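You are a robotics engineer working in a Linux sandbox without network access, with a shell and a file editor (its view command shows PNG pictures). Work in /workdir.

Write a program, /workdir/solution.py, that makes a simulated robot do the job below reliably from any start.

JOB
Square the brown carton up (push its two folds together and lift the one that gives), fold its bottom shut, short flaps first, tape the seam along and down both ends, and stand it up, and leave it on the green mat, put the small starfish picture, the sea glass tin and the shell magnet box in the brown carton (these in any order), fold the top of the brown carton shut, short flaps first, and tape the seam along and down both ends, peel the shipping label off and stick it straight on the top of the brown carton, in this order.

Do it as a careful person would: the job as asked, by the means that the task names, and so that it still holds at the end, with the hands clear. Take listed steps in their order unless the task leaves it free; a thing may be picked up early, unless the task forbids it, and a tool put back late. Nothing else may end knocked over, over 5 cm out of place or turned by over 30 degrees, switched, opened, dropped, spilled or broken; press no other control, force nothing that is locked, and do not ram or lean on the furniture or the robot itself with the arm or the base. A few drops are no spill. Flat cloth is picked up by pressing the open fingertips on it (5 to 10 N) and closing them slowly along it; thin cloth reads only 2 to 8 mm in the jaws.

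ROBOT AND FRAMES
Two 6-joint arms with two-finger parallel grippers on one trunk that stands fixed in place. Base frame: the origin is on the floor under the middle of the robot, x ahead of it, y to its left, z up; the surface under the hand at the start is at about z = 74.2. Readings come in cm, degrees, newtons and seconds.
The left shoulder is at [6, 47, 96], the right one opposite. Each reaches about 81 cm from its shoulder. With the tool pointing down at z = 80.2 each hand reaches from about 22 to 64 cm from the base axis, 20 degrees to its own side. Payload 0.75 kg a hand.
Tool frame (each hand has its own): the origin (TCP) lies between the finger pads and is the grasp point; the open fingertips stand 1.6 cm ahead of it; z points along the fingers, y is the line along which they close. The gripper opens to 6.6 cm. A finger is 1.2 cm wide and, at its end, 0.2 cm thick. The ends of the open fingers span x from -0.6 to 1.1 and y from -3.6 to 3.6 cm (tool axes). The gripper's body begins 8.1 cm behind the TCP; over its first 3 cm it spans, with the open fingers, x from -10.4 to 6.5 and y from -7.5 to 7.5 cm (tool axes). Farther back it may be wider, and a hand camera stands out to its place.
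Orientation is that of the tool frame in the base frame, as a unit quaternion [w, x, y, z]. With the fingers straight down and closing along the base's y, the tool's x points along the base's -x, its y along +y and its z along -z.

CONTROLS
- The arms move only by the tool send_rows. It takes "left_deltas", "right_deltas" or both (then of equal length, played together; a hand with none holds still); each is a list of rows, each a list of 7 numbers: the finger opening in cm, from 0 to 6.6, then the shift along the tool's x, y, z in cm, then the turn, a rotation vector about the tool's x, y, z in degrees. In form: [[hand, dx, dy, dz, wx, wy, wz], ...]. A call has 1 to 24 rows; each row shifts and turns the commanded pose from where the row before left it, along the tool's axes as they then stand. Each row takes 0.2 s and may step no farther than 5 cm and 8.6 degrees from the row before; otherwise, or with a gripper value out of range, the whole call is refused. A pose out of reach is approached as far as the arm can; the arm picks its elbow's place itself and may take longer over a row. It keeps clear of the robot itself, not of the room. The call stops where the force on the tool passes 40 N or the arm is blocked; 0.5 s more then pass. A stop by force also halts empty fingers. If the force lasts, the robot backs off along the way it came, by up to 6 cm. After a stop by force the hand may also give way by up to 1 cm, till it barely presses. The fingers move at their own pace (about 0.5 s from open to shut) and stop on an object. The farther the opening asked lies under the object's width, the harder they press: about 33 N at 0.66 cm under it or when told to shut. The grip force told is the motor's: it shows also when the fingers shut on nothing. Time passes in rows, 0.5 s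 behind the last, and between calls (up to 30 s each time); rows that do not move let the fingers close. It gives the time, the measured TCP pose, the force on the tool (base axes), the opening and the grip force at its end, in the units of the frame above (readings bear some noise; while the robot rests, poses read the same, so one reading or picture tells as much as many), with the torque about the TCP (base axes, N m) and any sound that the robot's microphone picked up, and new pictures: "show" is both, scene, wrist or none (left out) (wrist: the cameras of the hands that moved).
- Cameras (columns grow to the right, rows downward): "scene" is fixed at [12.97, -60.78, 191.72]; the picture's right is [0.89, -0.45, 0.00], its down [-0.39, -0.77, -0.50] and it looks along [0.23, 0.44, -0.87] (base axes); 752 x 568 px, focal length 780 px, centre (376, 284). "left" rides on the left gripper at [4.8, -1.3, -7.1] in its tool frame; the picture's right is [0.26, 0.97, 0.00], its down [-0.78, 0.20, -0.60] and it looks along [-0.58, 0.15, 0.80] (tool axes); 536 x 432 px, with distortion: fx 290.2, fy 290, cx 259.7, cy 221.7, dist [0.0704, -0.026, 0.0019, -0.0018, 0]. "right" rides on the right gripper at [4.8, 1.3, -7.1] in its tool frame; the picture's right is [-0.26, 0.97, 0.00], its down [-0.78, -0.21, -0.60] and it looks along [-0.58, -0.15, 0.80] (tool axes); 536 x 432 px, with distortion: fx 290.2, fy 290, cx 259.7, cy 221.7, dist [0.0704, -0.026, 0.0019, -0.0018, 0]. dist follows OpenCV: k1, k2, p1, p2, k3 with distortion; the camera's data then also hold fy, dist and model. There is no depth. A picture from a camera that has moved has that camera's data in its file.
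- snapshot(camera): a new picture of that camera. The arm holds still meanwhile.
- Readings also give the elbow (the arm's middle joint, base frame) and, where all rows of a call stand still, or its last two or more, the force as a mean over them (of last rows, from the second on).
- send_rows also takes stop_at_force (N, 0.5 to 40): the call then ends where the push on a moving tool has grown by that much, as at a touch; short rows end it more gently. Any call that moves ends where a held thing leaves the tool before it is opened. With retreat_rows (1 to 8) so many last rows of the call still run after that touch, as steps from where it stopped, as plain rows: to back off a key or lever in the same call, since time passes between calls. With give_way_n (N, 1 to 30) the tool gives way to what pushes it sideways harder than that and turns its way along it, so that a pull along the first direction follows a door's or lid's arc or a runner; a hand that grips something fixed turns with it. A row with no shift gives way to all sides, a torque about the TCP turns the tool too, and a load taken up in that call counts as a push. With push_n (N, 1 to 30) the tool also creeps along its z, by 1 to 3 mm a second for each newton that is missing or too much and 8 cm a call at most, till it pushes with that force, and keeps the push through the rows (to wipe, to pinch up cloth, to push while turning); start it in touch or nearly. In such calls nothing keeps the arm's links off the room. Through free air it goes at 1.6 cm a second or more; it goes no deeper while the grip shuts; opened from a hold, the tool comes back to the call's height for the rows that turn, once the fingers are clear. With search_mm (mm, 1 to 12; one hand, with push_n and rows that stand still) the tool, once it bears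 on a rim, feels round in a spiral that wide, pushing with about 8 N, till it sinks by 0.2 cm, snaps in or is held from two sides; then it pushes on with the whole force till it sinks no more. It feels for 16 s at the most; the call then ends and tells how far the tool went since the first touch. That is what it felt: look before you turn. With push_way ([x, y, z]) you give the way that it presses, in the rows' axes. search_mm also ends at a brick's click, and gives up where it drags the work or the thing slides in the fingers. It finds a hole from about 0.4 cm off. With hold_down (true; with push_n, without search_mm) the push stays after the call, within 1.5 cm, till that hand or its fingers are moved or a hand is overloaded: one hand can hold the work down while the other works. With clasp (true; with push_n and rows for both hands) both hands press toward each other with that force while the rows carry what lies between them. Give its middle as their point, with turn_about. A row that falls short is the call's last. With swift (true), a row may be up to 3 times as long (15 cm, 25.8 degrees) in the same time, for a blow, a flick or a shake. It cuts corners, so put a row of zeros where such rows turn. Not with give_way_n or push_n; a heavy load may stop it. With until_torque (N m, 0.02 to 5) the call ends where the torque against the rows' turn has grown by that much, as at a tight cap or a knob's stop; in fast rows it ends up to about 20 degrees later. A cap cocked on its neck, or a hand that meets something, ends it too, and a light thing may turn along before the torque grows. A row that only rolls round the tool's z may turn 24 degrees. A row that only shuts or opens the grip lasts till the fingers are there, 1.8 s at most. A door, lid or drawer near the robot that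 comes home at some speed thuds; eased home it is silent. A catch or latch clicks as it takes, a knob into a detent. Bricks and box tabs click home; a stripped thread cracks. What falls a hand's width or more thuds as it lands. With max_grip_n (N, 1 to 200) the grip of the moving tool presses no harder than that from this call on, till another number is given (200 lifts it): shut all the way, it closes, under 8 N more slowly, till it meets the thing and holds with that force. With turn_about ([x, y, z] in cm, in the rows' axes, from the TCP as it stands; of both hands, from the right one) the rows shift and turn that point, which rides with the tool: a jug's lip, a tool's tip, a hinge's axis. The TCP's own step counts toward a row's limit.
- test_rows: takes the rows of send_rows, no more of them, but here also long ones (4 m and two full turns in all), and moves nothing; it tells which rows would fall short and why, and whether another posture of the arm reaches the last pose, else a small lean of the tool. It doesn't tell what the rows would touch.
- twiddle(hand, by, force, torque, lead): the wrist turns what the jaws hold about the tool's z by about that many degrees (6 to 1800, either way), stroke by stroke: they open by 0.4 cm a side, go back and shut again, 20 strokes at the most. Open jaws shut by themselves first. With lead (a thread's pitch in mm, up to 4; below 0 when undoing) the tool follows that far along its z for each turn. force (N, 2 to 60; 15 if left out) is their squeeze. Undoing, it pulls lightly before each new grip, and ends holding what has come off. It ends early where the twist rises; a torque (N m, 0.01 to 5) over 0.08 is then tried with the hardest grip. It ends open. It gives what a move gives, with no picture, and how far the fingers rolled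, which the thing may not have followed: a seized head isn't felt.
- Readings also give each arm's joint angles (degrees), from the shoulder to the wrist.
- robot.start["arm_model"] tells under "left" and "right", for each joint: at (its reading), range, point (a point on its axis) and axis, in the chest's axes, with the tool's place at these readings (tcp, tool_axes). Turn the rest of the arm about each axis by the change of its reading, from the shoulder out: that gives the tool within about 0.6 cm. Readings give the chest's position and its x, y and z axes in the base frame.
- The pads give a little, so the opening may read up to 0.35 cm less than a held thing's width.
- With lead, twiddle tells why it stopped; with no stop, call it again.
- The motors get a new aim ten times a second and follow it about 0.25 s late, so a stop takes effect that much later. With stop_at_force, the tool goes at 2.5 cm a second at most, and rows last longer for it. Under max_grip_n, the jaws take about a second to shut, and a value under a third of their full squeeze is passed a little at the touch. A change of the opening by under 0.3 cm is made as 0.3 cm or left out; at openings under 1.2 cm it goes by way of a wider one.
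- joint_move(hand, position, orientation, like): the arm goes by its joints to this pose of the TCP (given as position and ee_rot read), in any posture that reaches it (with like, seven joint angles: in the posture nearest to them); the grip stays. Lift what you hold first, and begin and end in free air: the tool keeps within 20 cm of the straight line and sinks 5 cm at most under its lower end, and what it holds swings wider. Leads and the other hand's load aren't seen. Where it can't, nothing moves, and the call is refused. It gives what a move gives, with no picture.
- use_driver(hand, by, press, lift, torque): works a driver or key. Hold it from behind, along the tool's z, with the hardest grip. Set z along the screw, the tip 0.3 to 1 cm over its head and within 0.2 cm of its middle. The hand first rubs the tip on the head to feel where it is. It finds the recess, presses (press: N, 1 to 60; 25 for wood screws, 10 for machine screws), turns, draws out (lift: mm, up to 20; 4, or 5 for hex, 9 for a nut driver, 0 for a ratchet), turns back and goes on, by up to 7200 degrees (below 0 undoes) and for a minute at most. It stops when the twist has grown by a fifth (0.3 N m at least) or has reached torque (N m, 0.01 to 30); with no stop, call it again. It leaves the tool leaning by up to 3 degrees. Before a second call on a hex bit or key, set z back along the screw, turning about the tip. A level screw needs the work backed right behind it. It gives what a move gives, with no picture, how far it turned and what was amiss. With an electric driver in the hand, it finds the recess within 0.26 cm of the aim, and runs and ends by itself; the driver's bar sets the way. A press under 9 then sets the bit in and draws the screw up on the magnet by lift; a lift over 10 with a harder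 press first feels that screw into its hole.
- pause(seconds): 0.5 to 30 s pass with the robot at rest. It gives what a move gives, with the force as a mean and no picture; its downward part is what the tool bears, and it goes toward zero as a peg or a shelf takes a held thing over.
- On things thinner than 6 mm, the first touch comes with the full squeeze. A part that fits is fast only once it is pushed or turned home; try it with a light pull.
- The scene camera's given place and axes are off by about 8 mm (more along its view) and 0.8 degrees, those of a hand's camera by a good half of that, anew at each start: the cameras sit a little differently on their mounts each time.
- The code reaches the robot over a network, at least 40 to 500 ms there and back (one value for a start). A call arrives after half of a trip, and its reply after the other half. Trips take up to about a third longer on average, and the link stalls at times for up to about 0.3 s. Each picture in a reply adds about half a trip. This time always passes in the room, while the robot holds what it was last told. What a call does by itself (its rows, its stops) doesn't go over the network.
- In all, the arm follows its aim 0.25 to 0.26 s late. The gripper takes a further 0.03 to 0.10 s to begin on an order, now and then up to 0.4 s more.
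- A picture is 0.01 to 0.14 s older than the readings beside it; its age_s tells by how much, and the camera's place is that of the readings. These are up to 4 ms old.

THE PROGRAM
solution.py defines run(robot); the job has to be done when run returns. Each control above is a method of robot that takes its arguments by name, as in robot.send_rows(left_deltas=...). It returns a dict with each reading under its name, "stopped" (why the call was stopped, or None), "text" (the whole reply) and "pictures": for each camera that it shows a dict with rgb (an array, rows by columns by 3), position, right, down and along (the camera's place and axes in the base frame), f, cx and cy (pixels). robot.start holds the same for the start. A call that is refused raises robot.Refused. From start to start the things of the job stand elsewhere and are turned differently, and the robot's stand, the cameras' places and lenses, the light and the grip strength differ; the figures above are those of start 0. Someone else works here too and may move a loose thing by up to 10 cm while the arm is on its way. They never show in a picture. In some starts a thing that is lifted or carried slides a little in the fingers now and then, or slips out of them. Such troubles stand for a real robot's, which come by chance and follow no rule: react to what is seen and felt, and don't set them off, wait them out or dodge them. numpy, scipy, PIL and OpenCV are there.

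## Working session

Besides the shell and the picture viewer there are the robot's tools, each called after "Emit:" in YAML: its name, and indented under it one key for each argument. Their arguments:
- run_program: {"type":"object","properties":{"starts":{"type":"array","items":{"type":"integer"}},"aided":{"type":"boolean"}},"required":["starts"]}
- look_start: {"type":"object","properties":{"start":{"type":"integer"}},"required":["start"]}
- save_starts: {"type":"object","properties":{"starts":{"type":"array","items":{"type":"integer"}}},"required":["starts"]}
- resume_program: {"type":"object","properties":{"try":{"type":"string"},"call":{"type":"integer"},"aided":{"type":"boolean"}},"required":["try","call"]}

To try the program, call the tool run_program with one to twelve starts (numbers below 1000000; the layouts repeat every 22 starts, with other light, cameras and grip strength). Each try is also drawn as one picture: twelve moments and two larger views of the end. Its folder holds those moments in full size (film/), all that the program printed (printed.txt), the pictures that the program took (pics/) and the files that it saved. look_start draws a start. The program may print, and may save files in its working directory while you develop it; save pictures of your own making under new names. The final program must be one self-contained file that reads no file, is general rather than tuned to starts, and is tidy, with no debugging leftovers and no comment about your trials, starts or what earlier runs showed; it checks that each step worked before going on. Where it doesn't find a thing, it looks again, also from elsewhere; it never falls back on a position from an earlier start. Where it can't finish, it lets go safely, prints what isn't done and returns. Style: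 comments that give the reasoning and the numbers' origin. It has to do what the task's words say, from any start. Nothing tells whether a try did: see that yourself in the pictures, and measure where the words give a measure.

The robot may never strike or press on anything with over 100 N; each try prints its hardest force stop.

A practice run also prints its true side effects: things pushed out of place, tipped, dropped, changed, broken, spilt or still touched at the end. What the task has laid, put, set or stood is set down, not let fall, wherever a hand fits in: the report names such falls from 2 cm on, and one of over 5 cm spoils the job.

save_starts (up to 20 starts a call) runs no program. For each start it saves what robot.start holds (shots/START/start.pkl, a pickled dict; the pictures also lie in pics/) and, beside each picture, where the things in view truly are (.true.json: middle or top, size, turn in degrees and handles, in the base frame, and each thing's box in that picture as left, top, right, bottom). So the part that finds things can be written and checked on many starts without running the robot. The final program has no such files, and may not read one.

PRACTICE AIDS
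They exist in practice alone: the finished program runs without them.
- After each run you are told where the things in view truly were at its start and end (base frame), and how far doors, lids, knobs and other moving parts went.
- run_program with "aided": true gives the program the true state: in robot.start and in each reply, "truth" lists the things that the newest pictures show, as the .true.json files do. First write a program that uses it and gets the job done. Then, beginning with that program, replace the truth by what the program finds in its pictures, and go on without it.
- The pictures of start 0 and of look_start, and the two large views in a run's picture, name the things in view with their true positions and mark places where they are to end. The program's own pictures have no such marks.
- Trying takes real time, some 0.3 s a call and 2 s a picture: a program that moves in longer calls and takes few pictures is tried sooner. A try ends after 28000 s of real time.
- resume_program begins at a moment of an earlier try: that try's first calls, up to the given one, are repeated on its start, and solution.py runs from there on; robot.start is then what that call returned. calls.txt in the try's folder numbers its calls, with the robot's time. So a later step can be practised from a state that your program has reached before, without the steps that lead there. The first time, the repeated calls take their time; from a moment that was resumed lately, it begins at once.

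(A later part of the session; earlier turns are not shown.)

```bash
cd /workdir && cat src/f_sight.py src/g_square.py
```

```text
# ----------------------------------------------------------------------------
# Looking: where the mat, the carton and the loose things are.
# ----------------------------------------------------------------------------
# What the arms keep off without looking: all that lies low on the table, and the leaflet,
# a tent 27 cm high whose front leans back by 20 degrees, from 4 cm or more behind the mat.
LOW_THINGS = (pose((55, 0, TABLE)), vec(38, 70, 6))
LEAFLET = (pose((61.5, -11, TABLE), rot(Y, 20)) @ pose((12, 0, 14)), vec(12, 31, 14))
GRID = slab(range(-14, 15, 2), range(-20, 21, 2), MAT)


class Sight(Mover):
    def __init__(self, robot):
        super().__init__(robot)
        self.scene = self.scene_as_told = View(robot.start["pictures"]["scene"]).pose
        self.mat = self.carton = None
        self.places = {}  # {kind: pose} of what lies on the table
        self.sightings = []  # of the mat's grid
        self.clutter = False  # scene pixels that have the carton's colour but are not the carton

    def things(self, but=None):
        leaflet = shifted(LEAFLET[0], X * (0 if self.mat is None else max(0, self.mat[0, 3] - 42.5))), LEAFLET[1]
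        return [leaflet] + [(M @ B, half) for kind, M in self.places.items() if kind is not but for B, half in kind.boxes]

    def obstacles(self):
        return [LOW_THINGS] + self.things() + (self.carton.boxes() if self.carton else [])

    def look(self, arm=None):
        """A picture from a hand's camera, or else from the scene camera."""
        name = arm.name if arm else "scene"
        self.take(self.robot.pause(seconds=0.5))
        view = View(self.robot.snapshot(camera=name)["pictures"][name])
        if arm:
            view.pose = arm.read @ arm.mount
            view.hide(arm.shape()[:2] + self.other(arm).shape())
        else:
            view.pose = self.scene
            view.hide(self.left.shape() + self.right.shape())
            view.clear *= np.logical_not(self.clutter & (view.card > 0.2))
        return view

    def find_mat(self):
        """The mat and the flat carton, as the scene camera tells them before it is calibrated."""
        for posture in (PARK, PARK + vec(-30, -25, 0, 0, 0, 0)):
            for arm in self.arms:
                self.travel(arm, posture)
            view = self.look()
            mat, _ = view.search(GREEN_MAT, (45, 0), 25, GREEN_MAT.turns, 0.5)
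            flat, _ = view.search(FLAT_CARTON, mat, 18, FLAT_CARTON.turns, 0.5)

            def parts(p):
                return GREEN_MAT.at(level_pose(*p[:3])) + Carton("lying", *p[3:], skew=2).parts()

            fit, agreement = view.match([view.green, view.card], parts, (*mat, *flat), (2, 2, 4) * 2)
            if agreement > 0.8:
                self.mat, self.carton = level_pose(*fit[:3]), Carton("lying", *fit[3:], skew=2)
                carton = cv2.dilate(view.paint(self.carton.parts()), np.ones((13, 13))) > 0
                self.clutter = cv2.dilate(np.uint8((view.card > 0.2) & ~carton), np.ones((3, 3))) > 0
                return
        raise Trouble("the mat with the flat carton was not found")

    def grid_views(self, arm):
        """Joint angles from which the hand's camera sees much of the grid, each unlike those before."""
        rng, boxes, (M, half), views = np.random.default_rng(len(self.sightings)), self.obstacles(), self.carton.bounds(), []
        spots = place(self.mat, GRID)
        spots = spots[(np.abs(place(inv(M), spots)) > half + 0.5).any(1)]
        for _ in range(1500):
            way = rot_exp((*rng.normal(size=2) * 22, 0)) @ -Z
            R = axes(way, x=rng.normal(size=3)) @ rot(X, -12)  # the fingers hide the lower part of the picture
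            camera = pose(rng.choice(spots) - way * rng.uniform(22, 32), R)
            Q, margin = arm.follow(arm.ik(camera @ inv(arm.mount))[0][rng.integers(2)], [camera @ inv(arm.mount)])
            if margin > 8 and way[2] < -0.75 and arm.clearance(Q, boxes, self.other(arm))[0] > 3:
                x, y, z = place(inv(camera), spots).T
                rays = spots + np.linspace(0, 1, 25)[:, None, None] * (camera[:3, 3] - spots)
                hidden = (np.abs(place(inv(M), rays)) < half).all(2).any(0)
                views.append((Q[0], ((abs(x) < 0.8 * z) & (abs(y + 0.3 * z) < 0.4 * z) & ~hidden).sum()))
        taken = [motors + arm.zero for a, motors, *_ in self.sightings if a is arm]
        for _ in range(min(10, len(views))):
            q, _ = max(views, key=lambda v: v[1] * min([norm(v[0] - t) for t in taken] + [130]))
            taken.append(q)
            yield q

    def calibrate(self, wanted):
        """Take so many more pictures of the grid with each hand, then set arms and scene camera by them."""
        for arm in self.arms:
            self.park(self.other(arm))
            enough = len(self.sightings) + wanted
            for q in self.grid_views(arm):
                self.travel(arm, q, grip=6.6)
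                grid = read_grid(self.look(arm), self.mat, self.carton)
                self.sightings += [(arm, arm.motors, *grid)] if grid else []
                if len(self.sightings) == enough:
                    break
        self.park(*self.arms)
        if not self.sightings:
            raise Trouble("the mat's grid could not be read")
        zeros = [arm.zero for arm in self.arms]
        self.mat, self.sightings = calibrate(self.arms, self.sightings, self.mat)
        for arm, zero in zip(self.arms, zeros):
            arm.q = arm.q + arm.zero - zero
        self.scene = self.scene_as_told
        view, carton = self.look(), self.carton

        def camera(p):
            return self.scene @ pose(p[:3], rot_exp(p[3:6]))

        def parts(p):  # moving the things the other way is the same as moving the camera
            things = GREEN_MAT.at(self.mat) + carton.changed(p[6:]).parts()
            return [(place(self.scene @ inv(camera(p)), corners), number) for corners, number in things]

        fit, _ = view.match([view.green, view.card], parts, np.zeros(10), (0.8, 0.8, 1.2, 0.8, 0.8, 0.8, 3, 3, 5, 0.5))
        self.scene, self.carton = camera(fit), carton.changed(fit[6:10])

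    def find_carton(self, *guesses, skew=0.01, flaps=()):
        """Fit the carton to a scene picture, and tell by how many cm it had to be moved.

        It is in one of the guessed states; skew and flaps say how far those may be off the guess.
        """
        view, best = self.look(), None
        spread = (4, 4, 10, skew, *flaps)
        # Someone may have moved it by 10 cm: where the fit is poor, begin from places round about.
        for x, y in [(0, 0)] + [(8 * cos(a), 8 * sin(a)) for a in range(0, 360, 60)]:
            for guess in guesses or [self.carton]:
                def parts(p):
                    return GREEN_MAT.at(self.mat) + start.changed(p).parts()

                start = guess.changed((x, y, 0, 0))
                fit, agreement = view.match([view.green, view.card], parts, np.zeros(len(spread)), spread, (16, 8, 4, 2, 1))
                if best is None or view.misfit < best[0]:
                    best = view.misfit, agreement, start.changed(fit)
            if best[1] > 0.92:
                break
        if best[1] < 0.8:
            raise Trouble("the carton is not as it should be")
        before, self.carton = self.carton, best[2]
        return max(norm(vec(self.carton.x - before.x, self.carton.y - before.y)), abs(self.carton.turn - before.turn) / 5)

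    def look_from(self, arm, spot, far):
        """Look at a spot with a hand's camera, as steeply as the arm allows."""
        options, boxes = [], self.obstacles()
        for tilt in (0, 15, 30, 45):
            for side in range(0, 360, 45 if tilt else 360):
                way = pointing(rot(Z, side) @ X, tilt, Y)[:, 2]
                for turn in range(0, 360, 30):
                    M = pose(spot - far * way, axes(way, x=rot(Z, turn) @ X) @ rot(X, -15)) @ inv(arm.mount)
                    Q, margin = arm.posture([M])
                    if margin > 5 and arm.clearance(Q, boxes, self.other(arm))[0] > 2:
                        options.append(Q[0])
            if options:
                self.travel(arm, min(options, key=lambda q: np.abs((q - arm.q) * SWEEP).sum()), grip=6.6)
                return self.look(arm)
        return None

    def bare_mat(self, view):
        """The mat's pixels, as its edge could pass for a thing's."""
        mat = (view.paint(GREEN_MAT.at(self.mat)) > 0) & (view.green > 0.3)
        return cv2.dilate(np.uint8(mat), np.ones((7, 7))) > 0

    def spot(self, view, kind, centre, reach):
        """The pose of a loose thing in a view, or None."""
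        M = view.find(kind, centre, reach, self.bare_mat(view))
        if kind is GUN and M is not None:  # its parts lie at different heights, which the flat pattern ignores
            fit, _ = view.match([view.blue, view.orange], lambda p: GUN.at(M @ level_pose(*p)), (0, 0, 0), (1, 1, 4), (4, 2, 1))
            M = M @ level_pose(*fit)
        return M

    def survey(self, arm, kinds):
        """Find things on an arm's side of the table with its camera."""
        scores = dict.fromkeys(kinds, 0)

        def spots():
            """Where they were last, where the scene camera sees something like them, and then all over."""
            yield from [self.places[kind][:2, 3] for kind in kinds if kind in self.places]
            self.park(arm)
            scene = self.look()
            for kind in kinds:
                if scores[kind] < 0.65:
                    yield scene.search(kind, (50, 32 * arm.side), 25, kind.turns, 0.4, self.bare_mat(scene))[0][:2]
            yield from [(x, y * arm.side) for y in (38, 22, 50) for x in (42, 60, 30)]

        for x, y in spots():
            view = self.look_from(arm, vec(x, y, TABLE + 3), 40)
            for kind in kinds if view else []:
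                M = self.spot(view, kind, (x, y), 25)
                if M is not None and view.score > scores[kind]:
                    self.places[kind], scores[kind] = M, view.score
            if min(scores.values()) > 0.65:
                break
        for kind in kinds:
            if not scores[kind]:
                raise Trouble("the %s was not found" % kind.name)

    def reach_for(self, arm, kind, choose, grip):
        """Bring a hand over a loose thing and look again from there, as it may be moved meanwhile.

        choose gives the path for the thing's pose; its first pose has the thing in the hand's picture.
        """
        for _ in range(5):
            before = self.places[kind]
            path = choose(before)
            self.approach({arm: path}, grip)
            M = self.spot(self.look(arm), kind, before[:2, 3], 12)
            if M is None:
                self.survey(arm, [kind])
                continue
            M = self.places[kind] = pose(M[:3, 3], before[:3, :3]) if kind is TIN else M
            if steps_between(M, before, 1.5, 8) == 1:
                return [M @ inv(before) @ P for P in path]
        raise Trouble("the %s could not be made out from close by" % kind.name)


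# ----------------------------------------------------------------------------
# Squaring the carton up and standing it on its top flaps.
# ----------------------------------------------------------------------------
SPRUNG = 76  # the skew that the carton keeps by itself


class Squaring(Sight):
    def reach_for_carton(self, paths_for, grip, **loose):
        """Bring the hands to the paths for the carton; it may be moved meanwhile, so look again from there."""
        for _ in range(4):
            self.approach(paths_for(self.carton), grip)
            moved = self.find_carton(**loose)
            paths = paths_for(self.carton)
            if moved < 1.5 and all(arm.leads_into(path) for arm, path in paths.items()):
                self.go({arm: path[0] for arm, path in paths.items()}, 1)
                return paths
        raise Trouble("the carton does not stay in its place")

    def squaring_paths(self, carton):
        """Fingertip poses, in a frame under the middle of the lower wall: the walls are 22 and 15 cm."""
        base = level_pose(carton.x, carton.y, carton.turn, MAT) @ pose(-X * HALF_SHORT * cos(carton.skew))

        def at(x, z, tilt):
            return base @ tip_at(vec(x, 0, z), pointing(X, tilt, -Y))

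        def fold(angle, out=0.0):
            """The right fold swings round the lower wall's right edge, against the flank of the finger.

            That flank has to face the left fold: if it faced higher, the carton would ride up it.
            """
            aside, under = np.interp(angle, (2, 10, 45), (0.3, 0, 0.2)), np.interp(angle, (2, 10, 45), (0.35, 0.45, 1.2))
            return at(11 + aside + out + 15 * cos(angle), CARD - under + 15 * sin(angle), np.interp(angle, (10, 45), (-22, -5)))

        first = carton.skew if carton.skew > 8 else 2
        # The left fingertip stands on the mat; its hand leans back before the left wall rises against it.
        left = [at(-13, 7, 30), at(-12.5, 1.5, 30), at(-12.3, 0, 30), at(-11.3, 0, 30)]
        right = [shifted(fold(first, 2), 6 * Z), shifted(fold(first, 1.5), Z), fold(first, 1.2), fold(first)]
        for angle in np.interp(range(7), (0, 1, 2, 6), (first + 8, first + 17, first + 27, 92)):
            left.append(at(-11.2, 0, np.interp(angle, (50, 92), (30, 45))))
            right.append(fold(angle))
        # Let go at 90 degrees it would fall flat again.  Folded on to 130 it springs back to about 76.
        for angle in (6, 12, 20, 28, 37, 45, 30, 15, 5, 0):
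            left.append(at(11 - 21.9 * cos(angle), 0.4 + 21.9 * sin(angle), 45 + angle / 4))
            right.append(at(10.7, 14.3, -8 - angle / 2))
        left += [at(-12.5, 2, 45), at(-15, 8, 45)]
        right += [at(16, 14.3, -15), at(19, 20, -15)]
        return {self.left: left, self.right: right}

    def slide_carton(self, goal):
        """Slide the flat or shut carton under two fingertips, which grip it better than the mat does."""
        def paths_for(carton):
            flat = carton.stance == "lying"
            top = level_pose(carton.x, carton.y, carton.turn, MAT + 0.9) if flat else shifted(carton.rim, CARD * Z)
            spots = ((-10, 0), (11, 0)) if flat else ((-7, 4.5), (7, -4.5))  # beside the tape
            return {arm: [arm.reaching(place(top, (*spot, z))) for z in (6, 2, 0)] for arm, spot in zip(self.arms, spots)}

        for force in (6, 9, 12):
            if norm(vec(self.carton.x - goal.x, self.carton.y - goal.y)) < 1.2 and abs(self.carton.turn - goal.turn) < 4:
                break
            paths = self.reach_for_carton(paths_for, 0)
            start, push = self.carton, {arm: -force * Z for arm in self.arms}
            way = [paths_for(start.changed(share * vec(goal.x - start.x, goal.y - start.y, goal.turn - start.turn, 0)))
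                   for share in (0.25, 0.5, 0.75, 1)]
            self.go({arm: path[1:] for arm, path in paths.items()}, 1)
            self.press(push)
            self.go({arm: [paths[arm][2] for paths in way] for arm in self.arms}, 1, 2)
            self.let_up(*self.arms)
            self.go({arm: path[0] for arm, path in way[-1].items()})
            self.find_carton(goal)

    def squaring_place(self):
        """Where both hands have the most room: mostly aslant, with the right fold beside the gun's slim handle."""
        def room(carton):
            paths = [(arm, path[1:18:2]) for arm, path in self.squaring_paths(carton).items()]
            paths.append((self.left, self.standing_path(carton.squared(SPRUNG))))
            return min(arm.room(path, self.things()) for arm, path in paths)

        places = [self.carton.but(x=x, y=y, turn=turn) for x, turn in ((37, -120), (38.5, -115), (41, -110))
                  for y in (-10, -8.5, -11.5, -7, -13)]
        return max(places, key=lambda carton: min(room(carton), 2))

    def square_up(self):
        left, right = self.arms
        for force in (22, 27, 30):
            if self.carton.skew < 8:
                self.slide_carton(self.squaring_place())
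            paths = self.reach_for_carton(self.squaring_paths, 0)
            along = self.carton.frame[:3, 0] * (force if self.carton.skew < 12 else 3)

            def run(first, last, step, **options):
                self.go({arm: path[first:last + 1] for arm, path in paths.items()}, step, **options)

            run(1, 1, 1)
            self.settle(left, right)
            run(2, 2, 0.4, push={left: -4 * Z})
            self.settle(right)
            run(3, 3, 0.4)
            # Nearly flat, the carton only starts to open under about 20 N; lifted without that it tips as a plank.
            self.press({left: along - 4 * Z, right: -along})
            run(4, 4, 0.4)
            run(5, 6, 0.7, push={left: along / 10 - 2 * Z, right: -along / 10})
            run(7, 10, 0.7, push={left: 0 * Z, right: 0 * Z})
            run(11, 22, 0.7)
            self.carton = self.carton.squared(SPRUNG)
            self.park(right, left)
            self.find_carton(self.carton, self.carton.squared(4), skew=20)
            if self.carton.skew > 60:
                return
        raise Trouble("the carton did not square up")

    def taping_place(self, stance):
        """Across the right arm's line of reach, and so near that its shoulder bears the gun at the far end."""
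        return Carton(stance, np.clip(self.mat[0, 3] - 3, 40, 42), -7, -47)

    def standing_path(self, carton):
        goal = self.taping_place("on flaps")
        at = vec(HALF_SHORT * cos(carton.skew) - 6.5, HALF_SHORT * sin(carton.skew) + CARD / 2, HALF_WALL + FLAP - 2)
        R = axes((sin(20), 0, -cos(20)), x=-X)  # this slant keeps the forearm's roll in range
        # The hand comes in sloping by 12 degrees, which keeps the wrist off the robot's platform.
        reach = [carton.frame @ pose(at + back * Z, rot(X, -12) @ R) for back in (5, 0)]
        # The carton hangs from the flap's crease and droops, so it is carried high until it is upright.
        return reach + [shifted(blend(carton.frame, goal.frame, share), lift * Z) @ pose(at, R) for share, lift in
                        ((0, 7), (0.2, 11), (0.4, 11), (0.6, 10), (0.8, 8), (1, 5), (1, 1.5), (1, -0.2))]

    def stand_on_top_flaps(self):
        """Take the upper bottom flap between the left fingers and swing the carton upright under it."""
        left = self.left
        for _ in range(4):
            path = self.reach_for_carton(lambda carton: {left: self.standing_path(carton)}, 4, skew=5)[left]
            lying, upright = self.carton, self.taping_place("on flaps").but(skew=self.carton.skew)
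            self.go({left: path[1]}, 1)
            self.settle(left)
            self.set_grip(0, left, max_grip_n=200)
            try:
                left.carry(0.12)
                self.go({left: path[2:-1]}, 2, 5)
                self.settle(left)
                self.go({left: path[-1]}, 0.5)
                left.carry()
                states = [upright]
            except Slipped:
                states = [lying, lying.but(x=upright.x, y=upright.y, turn=-85), upright, upright.but(turn=-85)]
            self.set_grip(4, left)
            self.go({left: left.aim @ pose(-7 * Z)})
            self.carton = states[0]
            self.park(left)
            self.find_carton(*states, skew=8)
            if self.carton.stance == "on flaps":
                return
        raise Trouble("the carton could not be stood on its top flaps")
```

```bash
cd /workdir && cat src/h_close.py
```

```text
# ----------------------------------------------------------------------------
# Folding an end of the carton shut and taping it.  Poses are in the frame of the
# rim: x along the seam, toward the right arm's end, and z up.
# ----------------------------------------------------------------------------
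ROLLER = vec(14.15, -5.1, 76.9)  # in the gun's frame; its radius is 1.2
GUN_GRIP = pose((-3.5, -1.7, 76.6), pointing(X, 0, X))  # at the root of the handle, as near the weight as can be
GUN_STRIP = np.vstack([drum(*ROLLER[:2], 1.3, (74.6, 79.4)), slab([8], (2.5, 4), (74.6, 79.4))])  # tape, roll to roller
GUN_BALLS = np.array([(3.9, 0.8, 76.9, 6.3), (*ROLLER, 2.8), (10, -3, 76.9, 3.5)] + [(x, -1.7, 76.9, 2) for x in (-8, -11, -14)])


class Closing(Squaring):
    def bending_pose(self, carton, hinge, along, way, angle, gap, lean):
        """One fingertip on a flap that is bent this way by this angle, with the other so far before it."""
        radius, tilt = np.interp(angle, (40, 90), (6.1, 4.5)), np.interp(angle, (0, 40, 70, 110), (3, 8, 20, 12))
        tip = hinge - 0.4 * Z + radius * (Z * cos(angle) + way * sin(angle)) + 0.3 * (Z * sin(angle) - way * cos(angle))
        # Leaning along the crease, the hand's body stays clear of the other flaps.
        R = axes(pointing(way, tilt, along)[:, 2] - along * np.tan(np.radians(lean)), x=along)
        return carton.rim @ tip_at(tip + gap / 2 * (way * cos(tilt) + Z * sin(tilt)), R)

    def short_flap_pose(self, carton, arm, angle, gap=0.0):
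        along = vec(cos(carton.skew), sin(carton.skew), 0) * arm.side
        # The near camera has to dip in between the long flaps before the hand leans to lift the far one over them.
        lean = np.interp(angle, (105, 140), (10, 21))
        return self.bending_pose(carton, -arm.side * HALF_LONG * X - 2.3 * along, along, np.cross(along, Z), angle, gap, lean)

    def from_both_sides(self, force):
        """A force of the left hand, in the carton's axes, and its mirror image for the right hand."""
        return {arm: self.carton.frame[:3, :3] @ (vec(arm.side, arm.side, 1) * force) for arm in self.arms}

    def pinch_and_bend(self, pose_for, way, goal):
        """Pinch two opposite flaps, pull the carton square and to the goal by them, and bend them to 75 degrees."""
        def paths_for(carton):
            states = [(0, CARD), (11, 0.7), (22, 1), (32, 1.4), (42, 1.7), (46, 3.2), (60, 3.2), (75, 3.2)]
            pinch = {arm: pose_for(carton, arm, 0, CARD) for arm in self.arms}
            return {arm: [shifted(pinch[arm], 4.5 * Z), pinch[arm]] + [pose_for(goal, arm, *state) for state in states]
                    for arm in self.arms}

        paths = self.reach_for_carton(paths_for, 4.5)
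        self.go({arm: path[1] for arm, path in paths.items()}, 1)
        self.settle(*self.arms)
        self.set_grip(0, *self.arms, max_grip_n=8)
        self.go({arm: path[2] for arm, path in paths.items()}, 1, 2)
        self.carton = goal
        # The hands stay upright, so the fingers have to part as the flaps lean over between them.
        for grip, part, ahead, down in ((0, np.s_[3:5], 3, 1), (1.4, np.s_[5:7], 4, 2), (3.2, np.s_[7:], 1, 5)):
            self.left.grip = self.right.grip = grip
            self.go({arm: path[part] for arm, path in paths.items()}, 0.6, push=self.from_both_sides(way * ahead - Z * down))

    def dwell(self):
        self.take(self.robot.pause(seconds=15))  # a crease gives way slowly

    def crease(self, pose_for, way, most):
        """Bend two flaps on from about 75 degrees and let them go: they spring back by about 55 degrees."""
        def bend(angles, step, force):
            self.go({arm: [pose_for(self.carton, arm, angle) for angle in angles] for arm in self.arms}, step,
                    push=self.from_both_sides(force))

        self.left.grip = self.right.grip = 0
        bend((85, 95), 0.6, -5 * Z)
        bend(np.linspace(95, most, 6)[1:], 0.5, 6.5 * (way * cos(most) - Z * sin(most)))
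        self.settle(*self.arms, within=1.2)
        self.dwell()
        bend(np.linspace(most, most - 105, 11)[1:], 1, 0 * Z)
        self.go({arm: shifted(arm.aim, 6 * Z) for arm in self.arms})

    def fold_short_flaps(self):
        """The long flaps would jam on short ones that do not rest near 90.  Folded in, these also keep the carton square."""
        def paths_for(carton):
            angles = np.linspace(min(*carton.flaps[:2], 60) - 20, 80, 8)
            paths = {arm: [self.short_flap_pose(carton, arm, angle) for angle in angles] for arm in self.arms}
            return {arm: [shifted(path[0], 4.5 * Z)] + path for arm, path in paths.items()}

        if max(self.carton.flaps[:2]) < 30:
            self.pinch_and_bend(self.short_flap_pose, X, self.taping_place(self.carton.stance).but(flaps=self.carton.flaps))
        else:
            self.go({arm: path[1:] for arm, path in self.reach_for_carton(paths_for, 0).items()}, 0.7)
        self.crease(self.short_flap_pose, X, 146)
        self.carton = self.carton.but(flaps=(85, 85, *self.carton.flaps[2:]))

    def long_flap_pose(self, carton, arm, angle):
        inward = -arm.side * Y
        back = np.interp(angle, (-75, -15), (2.5, 0.5))  # the edge of a spread flap rides on the finger's shank
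        tip = -inward * HALF_SHORT + 5.5 * (Z * cos(angle) + inward * sin(angle)) + back * (Z * sin(angle) - inward * cos(angle))
        # Each arm comes aslant from its own end.  Flatter fingers would lift the carton by its spread flaps.
        slant, least = (60, 45) if arm is self.left else (30, 27)
        tilt = np.interp(angle, (-20, 20, 90), (least, 45, 40))
        return carton.rim @ tip_at(tip, pointing(rot(Z, slant) @ inward, tilt, -arm.side * Z))

    def fold_long_flaps(self):
        """Both at once, so that the pushes cancel.  False if they jam on a short flap."""
        def paths_for(carton):
            first = min(carton.flaps[2:])
            angles = np.maximum((first, first * 0.67 + 7, first * 0.33 + 14, 22, 35, 50, 65, 78, 90), first - 5)
            paths = {arm: [self.long_flap_pose(carton, arm, angle) for angle in angles] for arm in self.arms}
            return {arm: [shifted(path[0], 3.5 * arm.side * carton.frame[:3, 1])] + path for arm, path in paths.items()}

        paths = self.reach_for_carton(paths_for, 0)
        for part in (np.s_[1:3], np.s_[3:6]):
            self.go({arm: path[part] for arm, path in paths.items()}, 0.5, push=self.from_both_sides((0, -4, -1.5)))
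        for force in (4, 4, 7, 7, 10, 10, 13, 13, None):
            if (self.right.lag() - self.left.lag()) @ self.carton.frame[:3, 1] < 1.2:
                break
            if force is None:
                self.go({arm: path[4::-1] for arm, path in paths.items()}, 1, push=self.from_both_sides((0, 0, 0)))
                return False
            self.press(self.from_both_sides((0, -force, -0.3 * force)), 20)
        self.go({arm: path[6:] for arm, path in paths.items()}, 0.5, push=self.from_both_sides((0, 0, -5)))
        self.carton = self.carton.but(flaps=(90,) * 4)
        return True

    def fold_shut(self):
        """Ends with the left hand holding both long flaps down, one fingertip on each."""
        left, right = self.arms
        for _ in range(3):
            if max(self.carton.flaps[2:]) < 25:
                self.fold_short_flaps()
            if self.fold_long_flaps():
                break
        else:
            raise Trouble("the flaps jam")
        self.press({right: -7 * Z})
        self.find_carton()
        rim = self.carton.rim
        self.go({left: shifted(left.aim, rim[:3, :3] @ vec(0, 3, 9))}, 1.5, push={left: 0 * Z})
        # Its flap has sprung up to 40 degrees; the outer fingertip takes it down again.
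        path = [rim @ tip_at(vec(-7.5, y, z), pointing(X, 45, -Z)) for y, z in ((1.2, 8), (1.2, 3), (0.3, 1.5), (0, 0.4))]
        left.grip = 6.6
        self.go({left: path[0]})
        self.settle(left)
        self.go({left: path[1]}, 0.7)
        # 20 N, at a friction of 0.3, keep the carton from sliding under the roller and the tape's pull.
        self.go({left: path[2:]}, 0.4, push={left: -20 * Z})
        self.go({right: shifted(right.aim, rim[:3, :3] @ vec(0, -4, 5))}, 1.5, push={right: 0 * Z})

    def hold_gun(self, grip):
        """grip is the tool's pose in the gun's frame.  The handle is 2.2 cm thick and the gun weighs 4 N."""
        self.gun_grip, gun = grip, inv(grip)
        balls = np.column_stack([place(gun, GUN_BALLS[:, :3]), GUN_BALLS[:, 3]])
        self.right.carry(1.5, balls, 4.0, place(gun, (2, -0.5, 76.9)), place(gun, ROLLER))

    def gun_path(self, home):
        """Tool poses to look at the gun, to reach it, and to raise it.

        Lifted flat, the gun swivels in the fingers, so it is rolled on to its edge with its nose on the table.
        The hand begins with 11 degrees of that roll, which keeps the forearm off the end of its turn.
        """
        def rolled(point, roll, dip=0):
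            return home @ pose(point, rot(Y, dip) @ rot(X, roll)) @ pose(-point)

        # The camera sees nothing beyond its own side of the hand, so the hand looks from a tipped pose.
        look = rolled(GUN_GRIP[:3, 3], 30) @ pose((-2, -1.7, 91), pointing(X, 28, X))
        reach = [rolled(GUN_GRIP[:3, 3], 11) @ GUN_GRIP @ pose(-back * Z) for back in (7, 3, 0)]
        nose = vec(ROLLER[0], ROLLER[1] - 1.2, TABLE)
        options = [[look] + reach + [shifted(rolled(nose, roll, dip), lift * Z) @ GUN_GRIP
                                     for roll, dip, lift in ((25, 1, 0), (most, 3, 0), (most, 5, 9))] for most in (60, 52, 45, 38)]
        return max(options, key=lambda path: min(self.right.posture(path)[1], 5))

    def grip_handle(self, path):
        """Go in along three poses and shut the hand on the gun's handle.  False if it is not there."""
        right = self.right
        self.go({right: path[:2]}, 1.5)
        self.settle(right)
        self.go({right: path[2]}, 0.7)
        self.settle(right)
        self.set_grip(0, right, max_grip_n=200)
        return 1.6 < right.width < 2.7

    def release_handle(self):
        self.right.carry()
        self.set_grip(5, self.right)
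        self.go({self.right: self.right.aim @ pose(-7 * Z)}, 1.5)

    def take_gun(self):
        for _ in range(3):
            path = self.reach_for(self.right, GUN, self.gun_path, 5)
            if self.grip_handle(path[1:4]):
                self.gun_home = self.places.pop(GUN)
                self.hold_gun(GUN_GRIP)
                self.go({self.right: path[4:]}, 1.2, 5)
                return self.hold_gun(GUN_GRIP @ pose(R=rot(Y, 5)))  # its nose sinks by about that much as it comes up
            self.release_handle()
        raise Trouble("the tape gun could not be gripped")

    def bring_gun_home(self):
        """After a slip: find the gun and slide it back to where it lay."""
        right = self.right

        def path(turn, pitch, lean):
            R = rot(X, lean) @ pointing(X, pitch, rot(Z, turn) @ X)
            here, home = (M @ pose(GUN_GRIP[:3, 3], R) for M in (self.places[GUN], self.gun_home))
            return [here @ pose(-back * Z) for back in (7, 3, 0)] + [shifted(blend(here, home, t), 0.3 * Z) for t in (0.1, 0.5, 1)]

        self.places[GUN] = pose((*place(right.read, 4 * Z)[:2], 0))
        self.set_grip(5, right)
        for _ in range(4):
            self.survey(right, [GUN])
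            if steps_between(self.places[GUN], self.gun_home, 2, 8) == 1:
                return
            boxes = self.things(but=GUN) + self.carton.boxes()
            slants = sorted(((pitch, lean) for pitch in (5, -15, 25, -35, 45) for lean in (0, 12, -12)), key=norm)
            best = right.roomiest([path(turn, *slant) for slant in slants for turn in (0, 180)], boxes, 1)
            self.approach({right: best}, 5)
            if self.grip_handle(best[:3]):
                self.go({right: best[3:]}, 1, 4)
                self.places[GUN] = self.gun_home
            self.release_handle()
        raise Trouble("the tape gun could not be brought back to its place")

    def find_gun_in_hand(self):
        """The gun may have slid or swivelled in the fingers, and 6 degrees of that keep the tape from sticking."""
        view, held, pivot = self.look(self.left), self.right.read @ inv(self.gun_grip), pose(self.gun_grip[:3, 3])

        def moved(p):
            return pivot @ pose((p[0], 0, p[1]), rot_exp((0, *p[2:]))) @ inv(pivot)

        def parts(p):
            return [(place(held @ moved(p), GUN_STRIP), 2)] + GUN.at(held @ moved(p))

        for swivel in (0, 20, 40, -20):
            fit, agreement = view.match([view.blue, view.orange], parts, (0, 0, swivel, 0), (0.3, 0.3, 12, 1))
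            if agreement > 0.7:
                self.hold_gun(inv(moved(fit * (1, 1, 1, 0))) @ self.gun_grip)  # the flat pads allow no twist
                break
        return norm(rot_log(GUN_GRIP[:3, :3].T @ self.gun_grip[:3, :3]))

    def put_gun_back(self):
        right = self.right
        path = self.gun_path(self.gun_home)
        down = [P @ inv(GUN_GRIP) @ self.gun_grip for P in path[:2:-1]]
        try:
            self.approach({right: down}, 0)
            self.go({right: down[1:]}, 1, 5)
            self.release_handle()
            self.places[GUN] = self.gun_home
        except Slipped:
            self.bring_gun_home()

    def gun_pose(self, x, z, lean):
        """The tool's pose for the roller at x, z over the seam, and the gun leaning toward +x by so much."""
        R = rot(Y, lean) @ np.column_stack([-Z, X, -Y])
        return self.carton.rim @ pose(vec(x, 0, z) - R @ ROLLER, R) @ self.gun_grip

    def tape_seam(self):
        """Tape sticks only where the roller bears on it: up one end, along the top and down the other end.

        About 1 N m twists the gun in the fingers, so it leans the way that the roller is pushed.
        """
        left, right = self.arms
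        end, top = HALF_LONG + CARD + 1.2, CARD / 2 + 1.2  # of the roller's axis
        low = -4.2  # each strip goes nearly half way down, short of the other's end
        way = ((7, 6, 30), (17, 4, 45), (end, low, 48), (end, 0, 60), (0, top, 15), (-end, top, -30), (-end, low, -60), (-26, -2, 10))
        self.approach({right: [self.gun_pose(*p) for p in way]}, 0)
        if self.find_gun_in_hand() > 16:
            return False
        self.go({right: self.gun_pose(*way[1])})
        self.find_carton()

        def roll(points, push, step=0.45):
            push = self.carton.rim[:3, :3] @ vec(push[0], 0, push[1])
            self.go({right: [self.gun_pose(*p) for p in points]}, step, 4, push={right: push})

        def find_wall(way):
            if not self.feel(right, way * self.carton.rim[:3, 0], 4):
                raise Trouble("the roller did not meet the carton")
            return place(inv(self.carton.rim) @ right.aim, right.point)[0]

        def height():
            return place(inv(self.carton.rim) @ right.read, right.point)[2]

        roll([(end + 2.3, low, 45)], (0, 0), 1)
        self.settle(right)
        x, self.heard = find_wall(-1), ""
        for force in (6.5, 8.5, 10):
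            roll([(x, low, 45)], (-force, 0))
            roll([(x, low + 1, 47)], (-force, 2))  # the tape pulls back with about 3 N as it comes off the roll
            roll([(x, -0.3, 55)], (-force, 3))
            if "rip" in self.heard:
                break
            roll([(x + 1, -1, 55), (x + 1, low, 45)], (0, 0))
        else:
            roll([(x + 3, low, 45), way[1]], (0, 0), 1)
            return False
        roll([(x, 0.5, 55)], (-5, 3))
        for _ in range(3):
            roll([(x - 0.2, top + 0.2 + max(0, right.lag()[2]), 50)], (-3, 3))
            if height() > top - 0.2:
                break
        roll([(x - 1.4, top + 0.3, 35)], (-3, -1))
        roll([(x - 2.5, top, 20)], (-3, -7))
        roll([(0, top, 15)], (-3, -7))
        self.press({right: -6 * Z})
        top = height()

        # Half the seam is enough to keep the flaps shut.  The left hand makes way, and holds beside the tape.
        rim = self.carton.rim
        side = [rim @ tip_at(vec(x, y, z), pointing(unit((1, -1, 0)), 45, -Z)) for x, y, z in ((-6, 9, 7), (0, 5.5, 4), (0, 5.5, 0.4))]
        self.let_up(left)
        self.go({left: [shifted(left.aim, 2 * Z), shifted(left.aim, rim[:3, :3] @ vec(-4, 0, 6))]}, 1)
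        left.grip = 0
        self.go({left: side[:2]})
        self.settle(left)
        self.go({left: side[2]}, 0.7)
        self.press({left: -16 * Z})
        self.find_carton()

        roll([(-5, top, 10), (1.7 - end, top, -15)], (-3, -7))
        for beyond in (0, 0.5, 1, 1.5):
            if height() > top - 0.6:
                roll([(0.3 - end - beyond, top - 0.5, -40)], (-1, -4))
        roll([(-end - 1.2, -0.6, -60)], (0, 0))
        x = find_wall(1)
        roll([(x, -0.8, -60)], (6, -1))
        roll([(x, low - 0.5, -60)], (6, -3))
        # Drawn away, the gun cuts the tape.  It swings about the hand, as the shoulder could not lift it farther out.
        for away, rise, lean in ((1, -0.6, -30), (6.5, -0.3, -12), (9, 0.3, -3), (11, 1, 5), (14, 3, 10)):
            if away < 10 or not self.heard.endswith("snap"):
                roll([(x - away, low + rise, lean)], (0, 0), 0.7)
        if not self.heard.endswith("snap"):
            raise Trouble("the tape was not cut")
        self.let_up(left)
        self.go({right: [self.gun_pose(x - 9, 1, 5), self.gun_pose(x - 4, 7, 10)], left: side[1::-1]}, 1)
        return True

    def tape_up(self):
        for _ in range(5):
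            try:
                self.take_gun()
                taped = self.tape_seam()
                self.put_gun_back()
                if taped:
                    break
            except Slipped:
                self.bring_gun_home()
        else:
            raise Trouble("the tape could not be got to stick")
        self.park(self.right, self.left)
        self.find_carton()
```

```bash
cd /workdir && cat src/i_turn.py src/j_load.py src/k_label.py dev/y1.py
```

```text
# ----------------------------------------------------------------------------
# Turning the carton over and opening it wide.
# ----------------------------------------------------------------------------
class Turning(Closing):
    def loading_place(self):
        """Between the arms, wholly on the mat, and within the left hand's reach from end to end."""
        return self.carton.but(x=max(38, self.mat[0, 3] - 6), y=2, turn=-85)

    def clasp_pose(self, carton, arm, roll, lift, out=0.0, pitch=10):
        """Both open fingertips on an end wall, in line with the centre of weight, with the carton rolled so far.

        Tipped by more than 12 degrees they would skid on the card.  The hands are set off sideways against
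        each other: whichever tips touch first, three of them will.
        """
        weight = 1.6  # from the walls' middle toward the top flaps
        height = carton.frame[2, 3] + (weight if carton.stance == "on bottom" else -weight)
        frame = level_pose(carton.x, carton.y, carton.turn, height + lift) @ pose(R=rot(X, roll))
        spot = arm.side * vec(-HALF_LONG - CARD - out, 1.65, 0)
        return frame @ tip_at(spot, pointing(arm.side * X, 90 - pitch * cos(roll), Z))

    def clasp_way(self, carton, arm, roll):
        """Down beside an end wall and on to it."""
        return [self.clasp_pose(carton, arm, roll, *at) for at in ((12, 2.5, 30), (1, 2), (0, 0))]

    def clasp_place(self, wanted, roll):
        """A place on the mat, near the one wanted, where the hands can come down so low."""
        def room(carton):
            return min(arm.room(self.clasp_way(carton, arm, roll), self.things()) for arm in self.arms)

        places = [wanted.changed((x, y, turn, 0)) for x in (0, -2, 2) for y in (0, -2, -4, -6) for turn in (0, 10, -10)]
        places.sort(key=lambda c: 2 * abs(c.x - wanted.x) + abs(c.y - wanted.y) + abs(c.turn - wanted.turn) / 4)
        return max(places, key=lambda carton: min(room(carton), 0.5))

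    def turning_paths(self, carton, goal):
        def path(arm, sense):
            # 7 cm up, the flaps swing clear of the mat and the hands of what lies beside it.
            way = vec(goal.x - carton.x, goal.y - carton.y, goal.turn - carton.turn, 0)
            rolling = [self.clasp_pose(carton.changed(way * roll / 180), arm, sense * roll, 7) for roll in range(0, 181, 15)]
            return self.clasp_way(carton, arm, 0) + rolling + [self.clasp_pose(goal, arm, 180, 1.5)] + self.clasp_way(goal, arm, 180)[::-1]

        options = [{arm: path(arm, sense) for arm in self.arms} for sense in (1, -1)]
        return max(options, key=lambda paths: min(arm.posture(path)[1] for arm, path in paths.items()))

    def turn_over(self):
        def run(part, step, turn=5, **options):
            self.go({arm: path[part] for arm, path in paths.items()}, step, turn, **options)

        self.slide_carton(self.clasp_place(self.loading_place().but(y=-2), 0))
        goal = self.clasp_place(self.loading_place().but(stance="on bottom", flaps=(0, 0, 0, 0)), 180)
        paths = self.reach_for_carton(lambda carton: self.turning_paths(carton, goal), 6.6)
        run(1, 1.5)
        self.settle(*self.arms)
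        run(2, 0.5)
        self.press(self.from_both_sides((14, 0, 0)))
        run(np.s_[3:-3], 1.2)
        run(-3, 0.4)
        run(-2, 0.5, push=self.from_both_sides((0, 0, 0)))
        run(-1, 2)
        self.carton = goal
        self.park(*self.arms)
        self.find_carton(flaps=(3, 3, 3, 3))

    def spread_long_flaps(self):
        """The hand's cameras need the room.  Both at once and by their middles, or the carton would slide or spin."""
        def pose_for(carton, arm, angle, gap=0.0):
            return self.bending_pose(carton, arm.side * vec(-1, HALF_SHORT, 0), -arm.side * X, arm.side * Y, angle, gap, 36)

        self.pinch_and_bend(pose_for, Y, self.loading_place())
        self.crease(pose_for, Y, 96)
        self.carton = self.carton.but(flaps=(0, 0, -52, -52))
        self.park(*self.arms)
        self.find_carton(flaps=(0.1, 0.1, 15, 15))


# ----------------------------------------------------------------------------
# Putting the three things in: side by side, across the carton.
# ----------------------------------------------------------------------------
# Place along the carton, and the hand's lean toward the middle that keeps its body off the short flap.
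SLOTS = {PICTURE: (6.6, 20), MAGNETS: (-6.6, -20), TIN: (0, 0)}
PITCH = 6  # toward the camera's side, which leaves both cameras the same room over the long flaps


class Loading(Turning):
    def picking_path(self, kind, M):
        """Over a thing and down round its long sides, as upright as its neighbours allow."""
        def path(turn, pitch, lean):
            R = rot(X, lean) @ pointing(-X, PITCH + pitch, X)
            grip = M @ level_pose(0, 0, turn) @ tip_at(Z * (TABLE + 2 * kind.boxes[0][1][2] - 2.1), R)
            return [grip @ pose((3, 0, -11)), grip @ pose(-4 * Z), grip]

        slants = sorted(((pitch, lean) for pitch in range(-40, 31, 10) for lean in (0, 10, -10)), key=norm)
        paths = [path(turn, *slant) for slant in slants for turn in range(0, 360, 30 if kind is TIN else 180)]
        return self.left.roomiest(paths, self.things(but=kind) + self.carton.boxes(), 1)

    def pick_up(self, kind):
        """Returns the thing's corners in the tool frame."""
        left, (body, half) = self.left, kind.boxes[0]
        path = self.reach_for(left, kind, lambda M: self.picking_path(kind, M), 6.6)
        self.go({left: path[1]}, 1.5)
        self.settle(left, within=0.15)
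        self.go({left: path[2]}, 0.7)
        self.settle(left, within=0.15)
        self.set_grip(0, left, max_grip_n=22)
        corners = block(inv(left.read) @ self.places.pop(kind) @ body, half)
        left.carry(2 * half[1] - 0.9, np.column_stack([corners, np.ones(len(corners))]))
        self.nudge(left, 2 * Z, 0.7)
        self.nudge(left, 6 * Z, 1.5)
        return corners

    def slot_path(self, carton, kind, corners):
        """From above the flaps down to where the thing's lowest corner is just over the floor."""
        along, lean = SLOTS[kind]
        floor = MAT + CARD * (2 if along else 1) + 0.25  # the short flaps do not reach to the middle

        def path(side, back):
            R = rot(Z, carton.turn) @ rot(Y, -lean) @ pointing(-side * Y, PITCH, side * Y)
            spots = corners @ R.T
            at = place(carton.frame, (along, 0, 0)) - spots.mean(0)
            down = pose((at[0], at[1], floor - spots[:, 2].min()), R)
            above = tip_at(place(carton.rim, (0, 0, FLAP + 4.5)), rot(carton.frame[:3, 1], lean - back) @ R)
            return [above] + [down @ pose(-up * Z) for up in (7, 2.5, 0)]

        return self.left.roomiest([path(side, back) for back in (10, 20, 30) for side in (-1, 1)], [], 2)

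    def put_in(self, kind):
        left = self.left
        corners = self.pick_up(kind)
        path = self.reach_for_carton(lambda carton: {left: self.slot_path(carton, kind, corners)}, 0)[left]
        self.go({left: path[1:3]}, 1.2)
        self.settle(left)
        self.go({left: path[3]}, 0.5)
        self.settle(left, within=0.3)
        left.carry()
        self.set_grip(min(left.width + 1, 6.6), left)
        self.go({left: path[2::-1]}, 1.2)

    def is_inside(self, kind):
        middle = self.carton.frame[:3, 3]
        view = self.look_from(self.left, middle, 33)
        M = self.spot(view, kind, middle, 10)
        return M is not None and (np.abs(place(inv(self.carton.frame), M[:3, 3])[:2]) < (HALF_LONG, HALF_SHORT)).all()

    def load(self):
        left = self.left
        for kind in ITEMS:
            for _ in range(6):
                try:
                    self.put_in(kind)
                    break
                except Slipped:
                    self.places[kind] = pose((*left.read[:2, 3], 0))
                    self.set_grip(5.5, left)
                    self.go({left: left.aim @ pose(-5 * Z)})
                if norm(left.read[:2, 3] - self.carton.frame[:2, 3]) < 16 and self.is_inside(kind):
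                    del self.places[kind]
                    break
                self.survey(left, [kind])
            else:
                raise Trouble("the %s could not be put in" % kind.name)
        self.is_inside(TIN)
        self.park(left)


# ----------------------------------------------------------------------------
# The label.  A point of its way is (x, z, slope): where the pinched spot is, from
# the middle of the flat label, and how steeply the label runs down from there.
# ----------------------------------------------------------------------------
PINCH = (-4, 0.1, 15)
# The 9.7 cm beyond the pinch do not stretch, and droop by 14 degrees: both ways keep them just taut.
PEELING = ((-3.8, 1, 25), (-3, 2.5, 30), (-2, 4, 30), (-0.5, 6, 30), (1, 8, 30), (1.5, 12, 25))
LAYING = ((-1.9, 9, 25), (-1.9, 5.9, 25), (-2.8, 4.3, 25), (-3.5, 2.7, 25), (-3.9, 1.3, 23), (-4.1, 0.6, 22))
LEAVING = ((-4.1, 1.3, 22), (-8, 1.6, 22), (-11, 5, 22))
# One finger above the label and one under it, from straight ahead or aslant, with the camera on either side.
HOLDS = [tip_at(0 * Z, rot(Z, turn) @ axes(X, x=side * Y)) for turn in (0, -15, 15, -30, 30, -45, 45) for side in (1, -1)]


def label_way(frame, points, hold):
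    return [frame @ pose((x, 0, z), rot(Y, slope)) @ hold for x, z, slope in points]


class Labelling(Loading):
    def peeling_path(self, M, hold):
        path = label_way(shifted(M, LABEL.level * Z), ((-6, 9, 55), (-9, 1.5, 15), (-7.2, 0.8, 15), PINCH) + PEELING, hold)
        # The first pose has the whole label in the camera's view, beyond the fingers.
        return [path[0] @ pose(place(inv(path[0]) @ M, (1, 0, LABEL.level)) - (-2, 0, 11))] + path[1:]

    def label_room(self, M, carton, hold):
        """Room in cm for peeling and laying."""
        left, boxes = self.left, self.things(but=LABEL)
        ways = ((self.peeling_path(M, hold), boxes + carton.boxes()), (label_way(carton.top, LAYING + LEAVING, hold), boxes))
        return min(2, *(left.room(path, boxes) for path, boxes in ways))

    def labelling_place(self):
        """Wholly on the mat, and out of the way of the hand that fetches the label."""
        best = None
        for y, turn in ((0, -60), (0, -75), (-6, -60), (-6, -75), (0, -90), (-6, -90)):
            carton = self.carton.but(x=self.mat[0, 3] - 1, y=self.mat[1, 3] + y, turn=turn)
            room = max(self.label_room(self.places[LABEL], carton, hold) for hold in HOLDS)
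            if best is None or room > best[0]:
                best = room, carton
            if room == 2:
                break
        return best[1]

    def peel_label(self):
        """Returns the tool's pose on the label."""
        left = self.left

        def choose(M):
            return self.peeling_path(M, max(HOLDS, key=lambda hold: self.label_room(M, self.carton, hold)))

        for _ in range(3):
            path = self.reach_for(left, LABEL, choose, 6.6)
            feeder, left.grip = self.places[LABEL], 3
            self.go({left: path[1:3]}, 1.2)
            self.settle(left)
            self.go({left: path[3]}, 0.6)
            self.settle(left)
            self.set_grip(0, left, max_grip_n=200)
            self.go({left: path[4:]}, 0.4)
            if self.spot(self.look(left), LABEL, feeder[:2, 3], 2) is None:
                return inv(label_way(shifted(feeder, LABEL.level * Z), [PINCH], np.eye(4))[0]) @ path[3]
        raise Trouble("the label could not be peeled off")

    def rubbing_pose(self, arm, x, y, z):
        """Closed fingertips on the carton's top, with the hands leaning apart."""
        toward, camera = (rot(Z, -15) @ X, -Z) if arm is self.left else (rot(Z, -50) @ -X, -Z)
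        return self.carton.top @ tip_at(vec(x, y, z), pointing(toward, 40, camera))

    def stick_label(self):
        left, right = self.arms
        self.slide_carton(self.labelling_place())
        self.park(right, left)
        hold = self.peel_label()
        left.carry(balls=[(0, 0, 5, 5), (0, 0, 9, 5)])
        self.reach_for_carton(lambda carton: {left: label_way(carton.top, LAYING + LEAVING, hold)}, 0)
        left.carry()
        self.settle(left)
        self.go({left: label_way(self.carton.top, LAYING[1:], hold)}, 0.4)

        # The glue also holds the lower finger, so the right hand presses the far half on before that is drawn out.
        path = [self.rubbing_pose(right, x, 0, z) for x, z in ((6, 7), (4.5, 2), (4.5, 0), (1, 0))]
        self.approach({right: path}, 0)
        self.go({right: path[1]}, 1)
        self.settle(right)
        self.go({right: path[2]}, 0.5, push={right: -3 * Z})
        self.go({right: path[3]}, 0.5, push={right: self.carton.top[:3, :3] @ vec(-3, 0, -3)})
        left.grip = 1.5
        self.go({left: label_way(self.carton.top, LEAVING, hold)}, 0.35)
        self.let_up(right)
        self.go({right: self.rubbing_pose(right, 3, 0, 3)}, 1)

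        # Smoothed outward with both hands at once, the carton stays in its place.
        self.approach({left: [self.rubbing_pose(left, x, 0, z) for x, z in ((-6, 7), (-5, 0), (0, 0))]}, 0)
        for middle, y in ((-1.7, 0), (0, 2.6), (1.7, -2.6)):
            def both(out, z, shift=middle):
                return {arm: self.rubbing_pose(arm, shift - arm.side * out, y, z) for arm in self.arms}

            self.go(both(2.2, 1.5), 1)
            self.settle(left, right)
            self.go(both(2.2, 0), 0.5, push=self.from_both_sides((0, 0, -2.5)))
            self.go(both(5.4, 0, 0), 0.4, push=self.from_both_sides((-3, 0, -2.5)))
            self.let_up(left, right)
            self.go(both(5.4, 2, 0), 1)
        self.go(both(7, 7, 0))
        self.park(right, left)
        self.find_carton()
        self.check_label()

    def check_label(self):
        top = self.carton.top
        stuck = Kind("label", top[2, 3], [(slab((-5.7, 5.7), (-3.8, 3.8), 0), [1])], maps=["paper"])
        (*_, turn), score = self.look().search(stuck, top[:2, 3], 2.5, self.carton.turn + np.arange(-20, 21), 0.2)
        if score < 0.5 or abs(turn - self.carton.turn) > 10:
            raise Trouble("the label is not straight on the carton's top")


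def inspect(j,z=-3):
    for arm in j.arms:
        c=j.carton; eye=place(c.rim,vec(-arm.side*28,4*arm.side,9)); t=place(c.rim,vec(-arm.side*11,0,z)); best=[]
        for r in range(0,360,30):
            M=pose(eye,axes(t-eye,y=-Z)@rot(Z,r)@rot(X,-12))@inv(arm.mount); Q,m=arm.posture([M]); best.append((min(m,8)+min(3,arm.clearance(Q[:1],j.obstacles(),j.other(arm))[0])-abs(wrap(r))/100,Q[0]))
        j.travel(arm,max(best,key=lambda b:b[0])[1],grip=6.6); j.look(arm); j.park(arm)
def run(robot):
    j=begin(robot,Labelling,CK)
    L,R=j.arms
    def start():
        for a in j.arms: j.anchor(a)
        j.find_mat(); j.calibrate(5)
    def survey(): j.survey(L,ITEMS+(LABEL,)); j.park(L); j.survey(R,(GUN,)); j.park(R)
    def turn():
        if INSPECT: inspect(j)
        j.turn_over()
    steps(j,[('start',start),('survey',survey),('square',j.square_up),('stand',j.stand_on_top_flaps),('calib',lambda:j.calibrate(4)),
      ('fold',j.fold_shut),('tape',j.tape_up),('turn',turn),('spread',j.spread_long_flaps),
      ('load',j.load),('fold2',j.fold_shut),('tape2',j.tape_up),('look2',lambda:INSPECT and inspect(j)),('label',j.stick_label)],UNTIL)
CK=None; UNTIL=None; INSPECT=False
```

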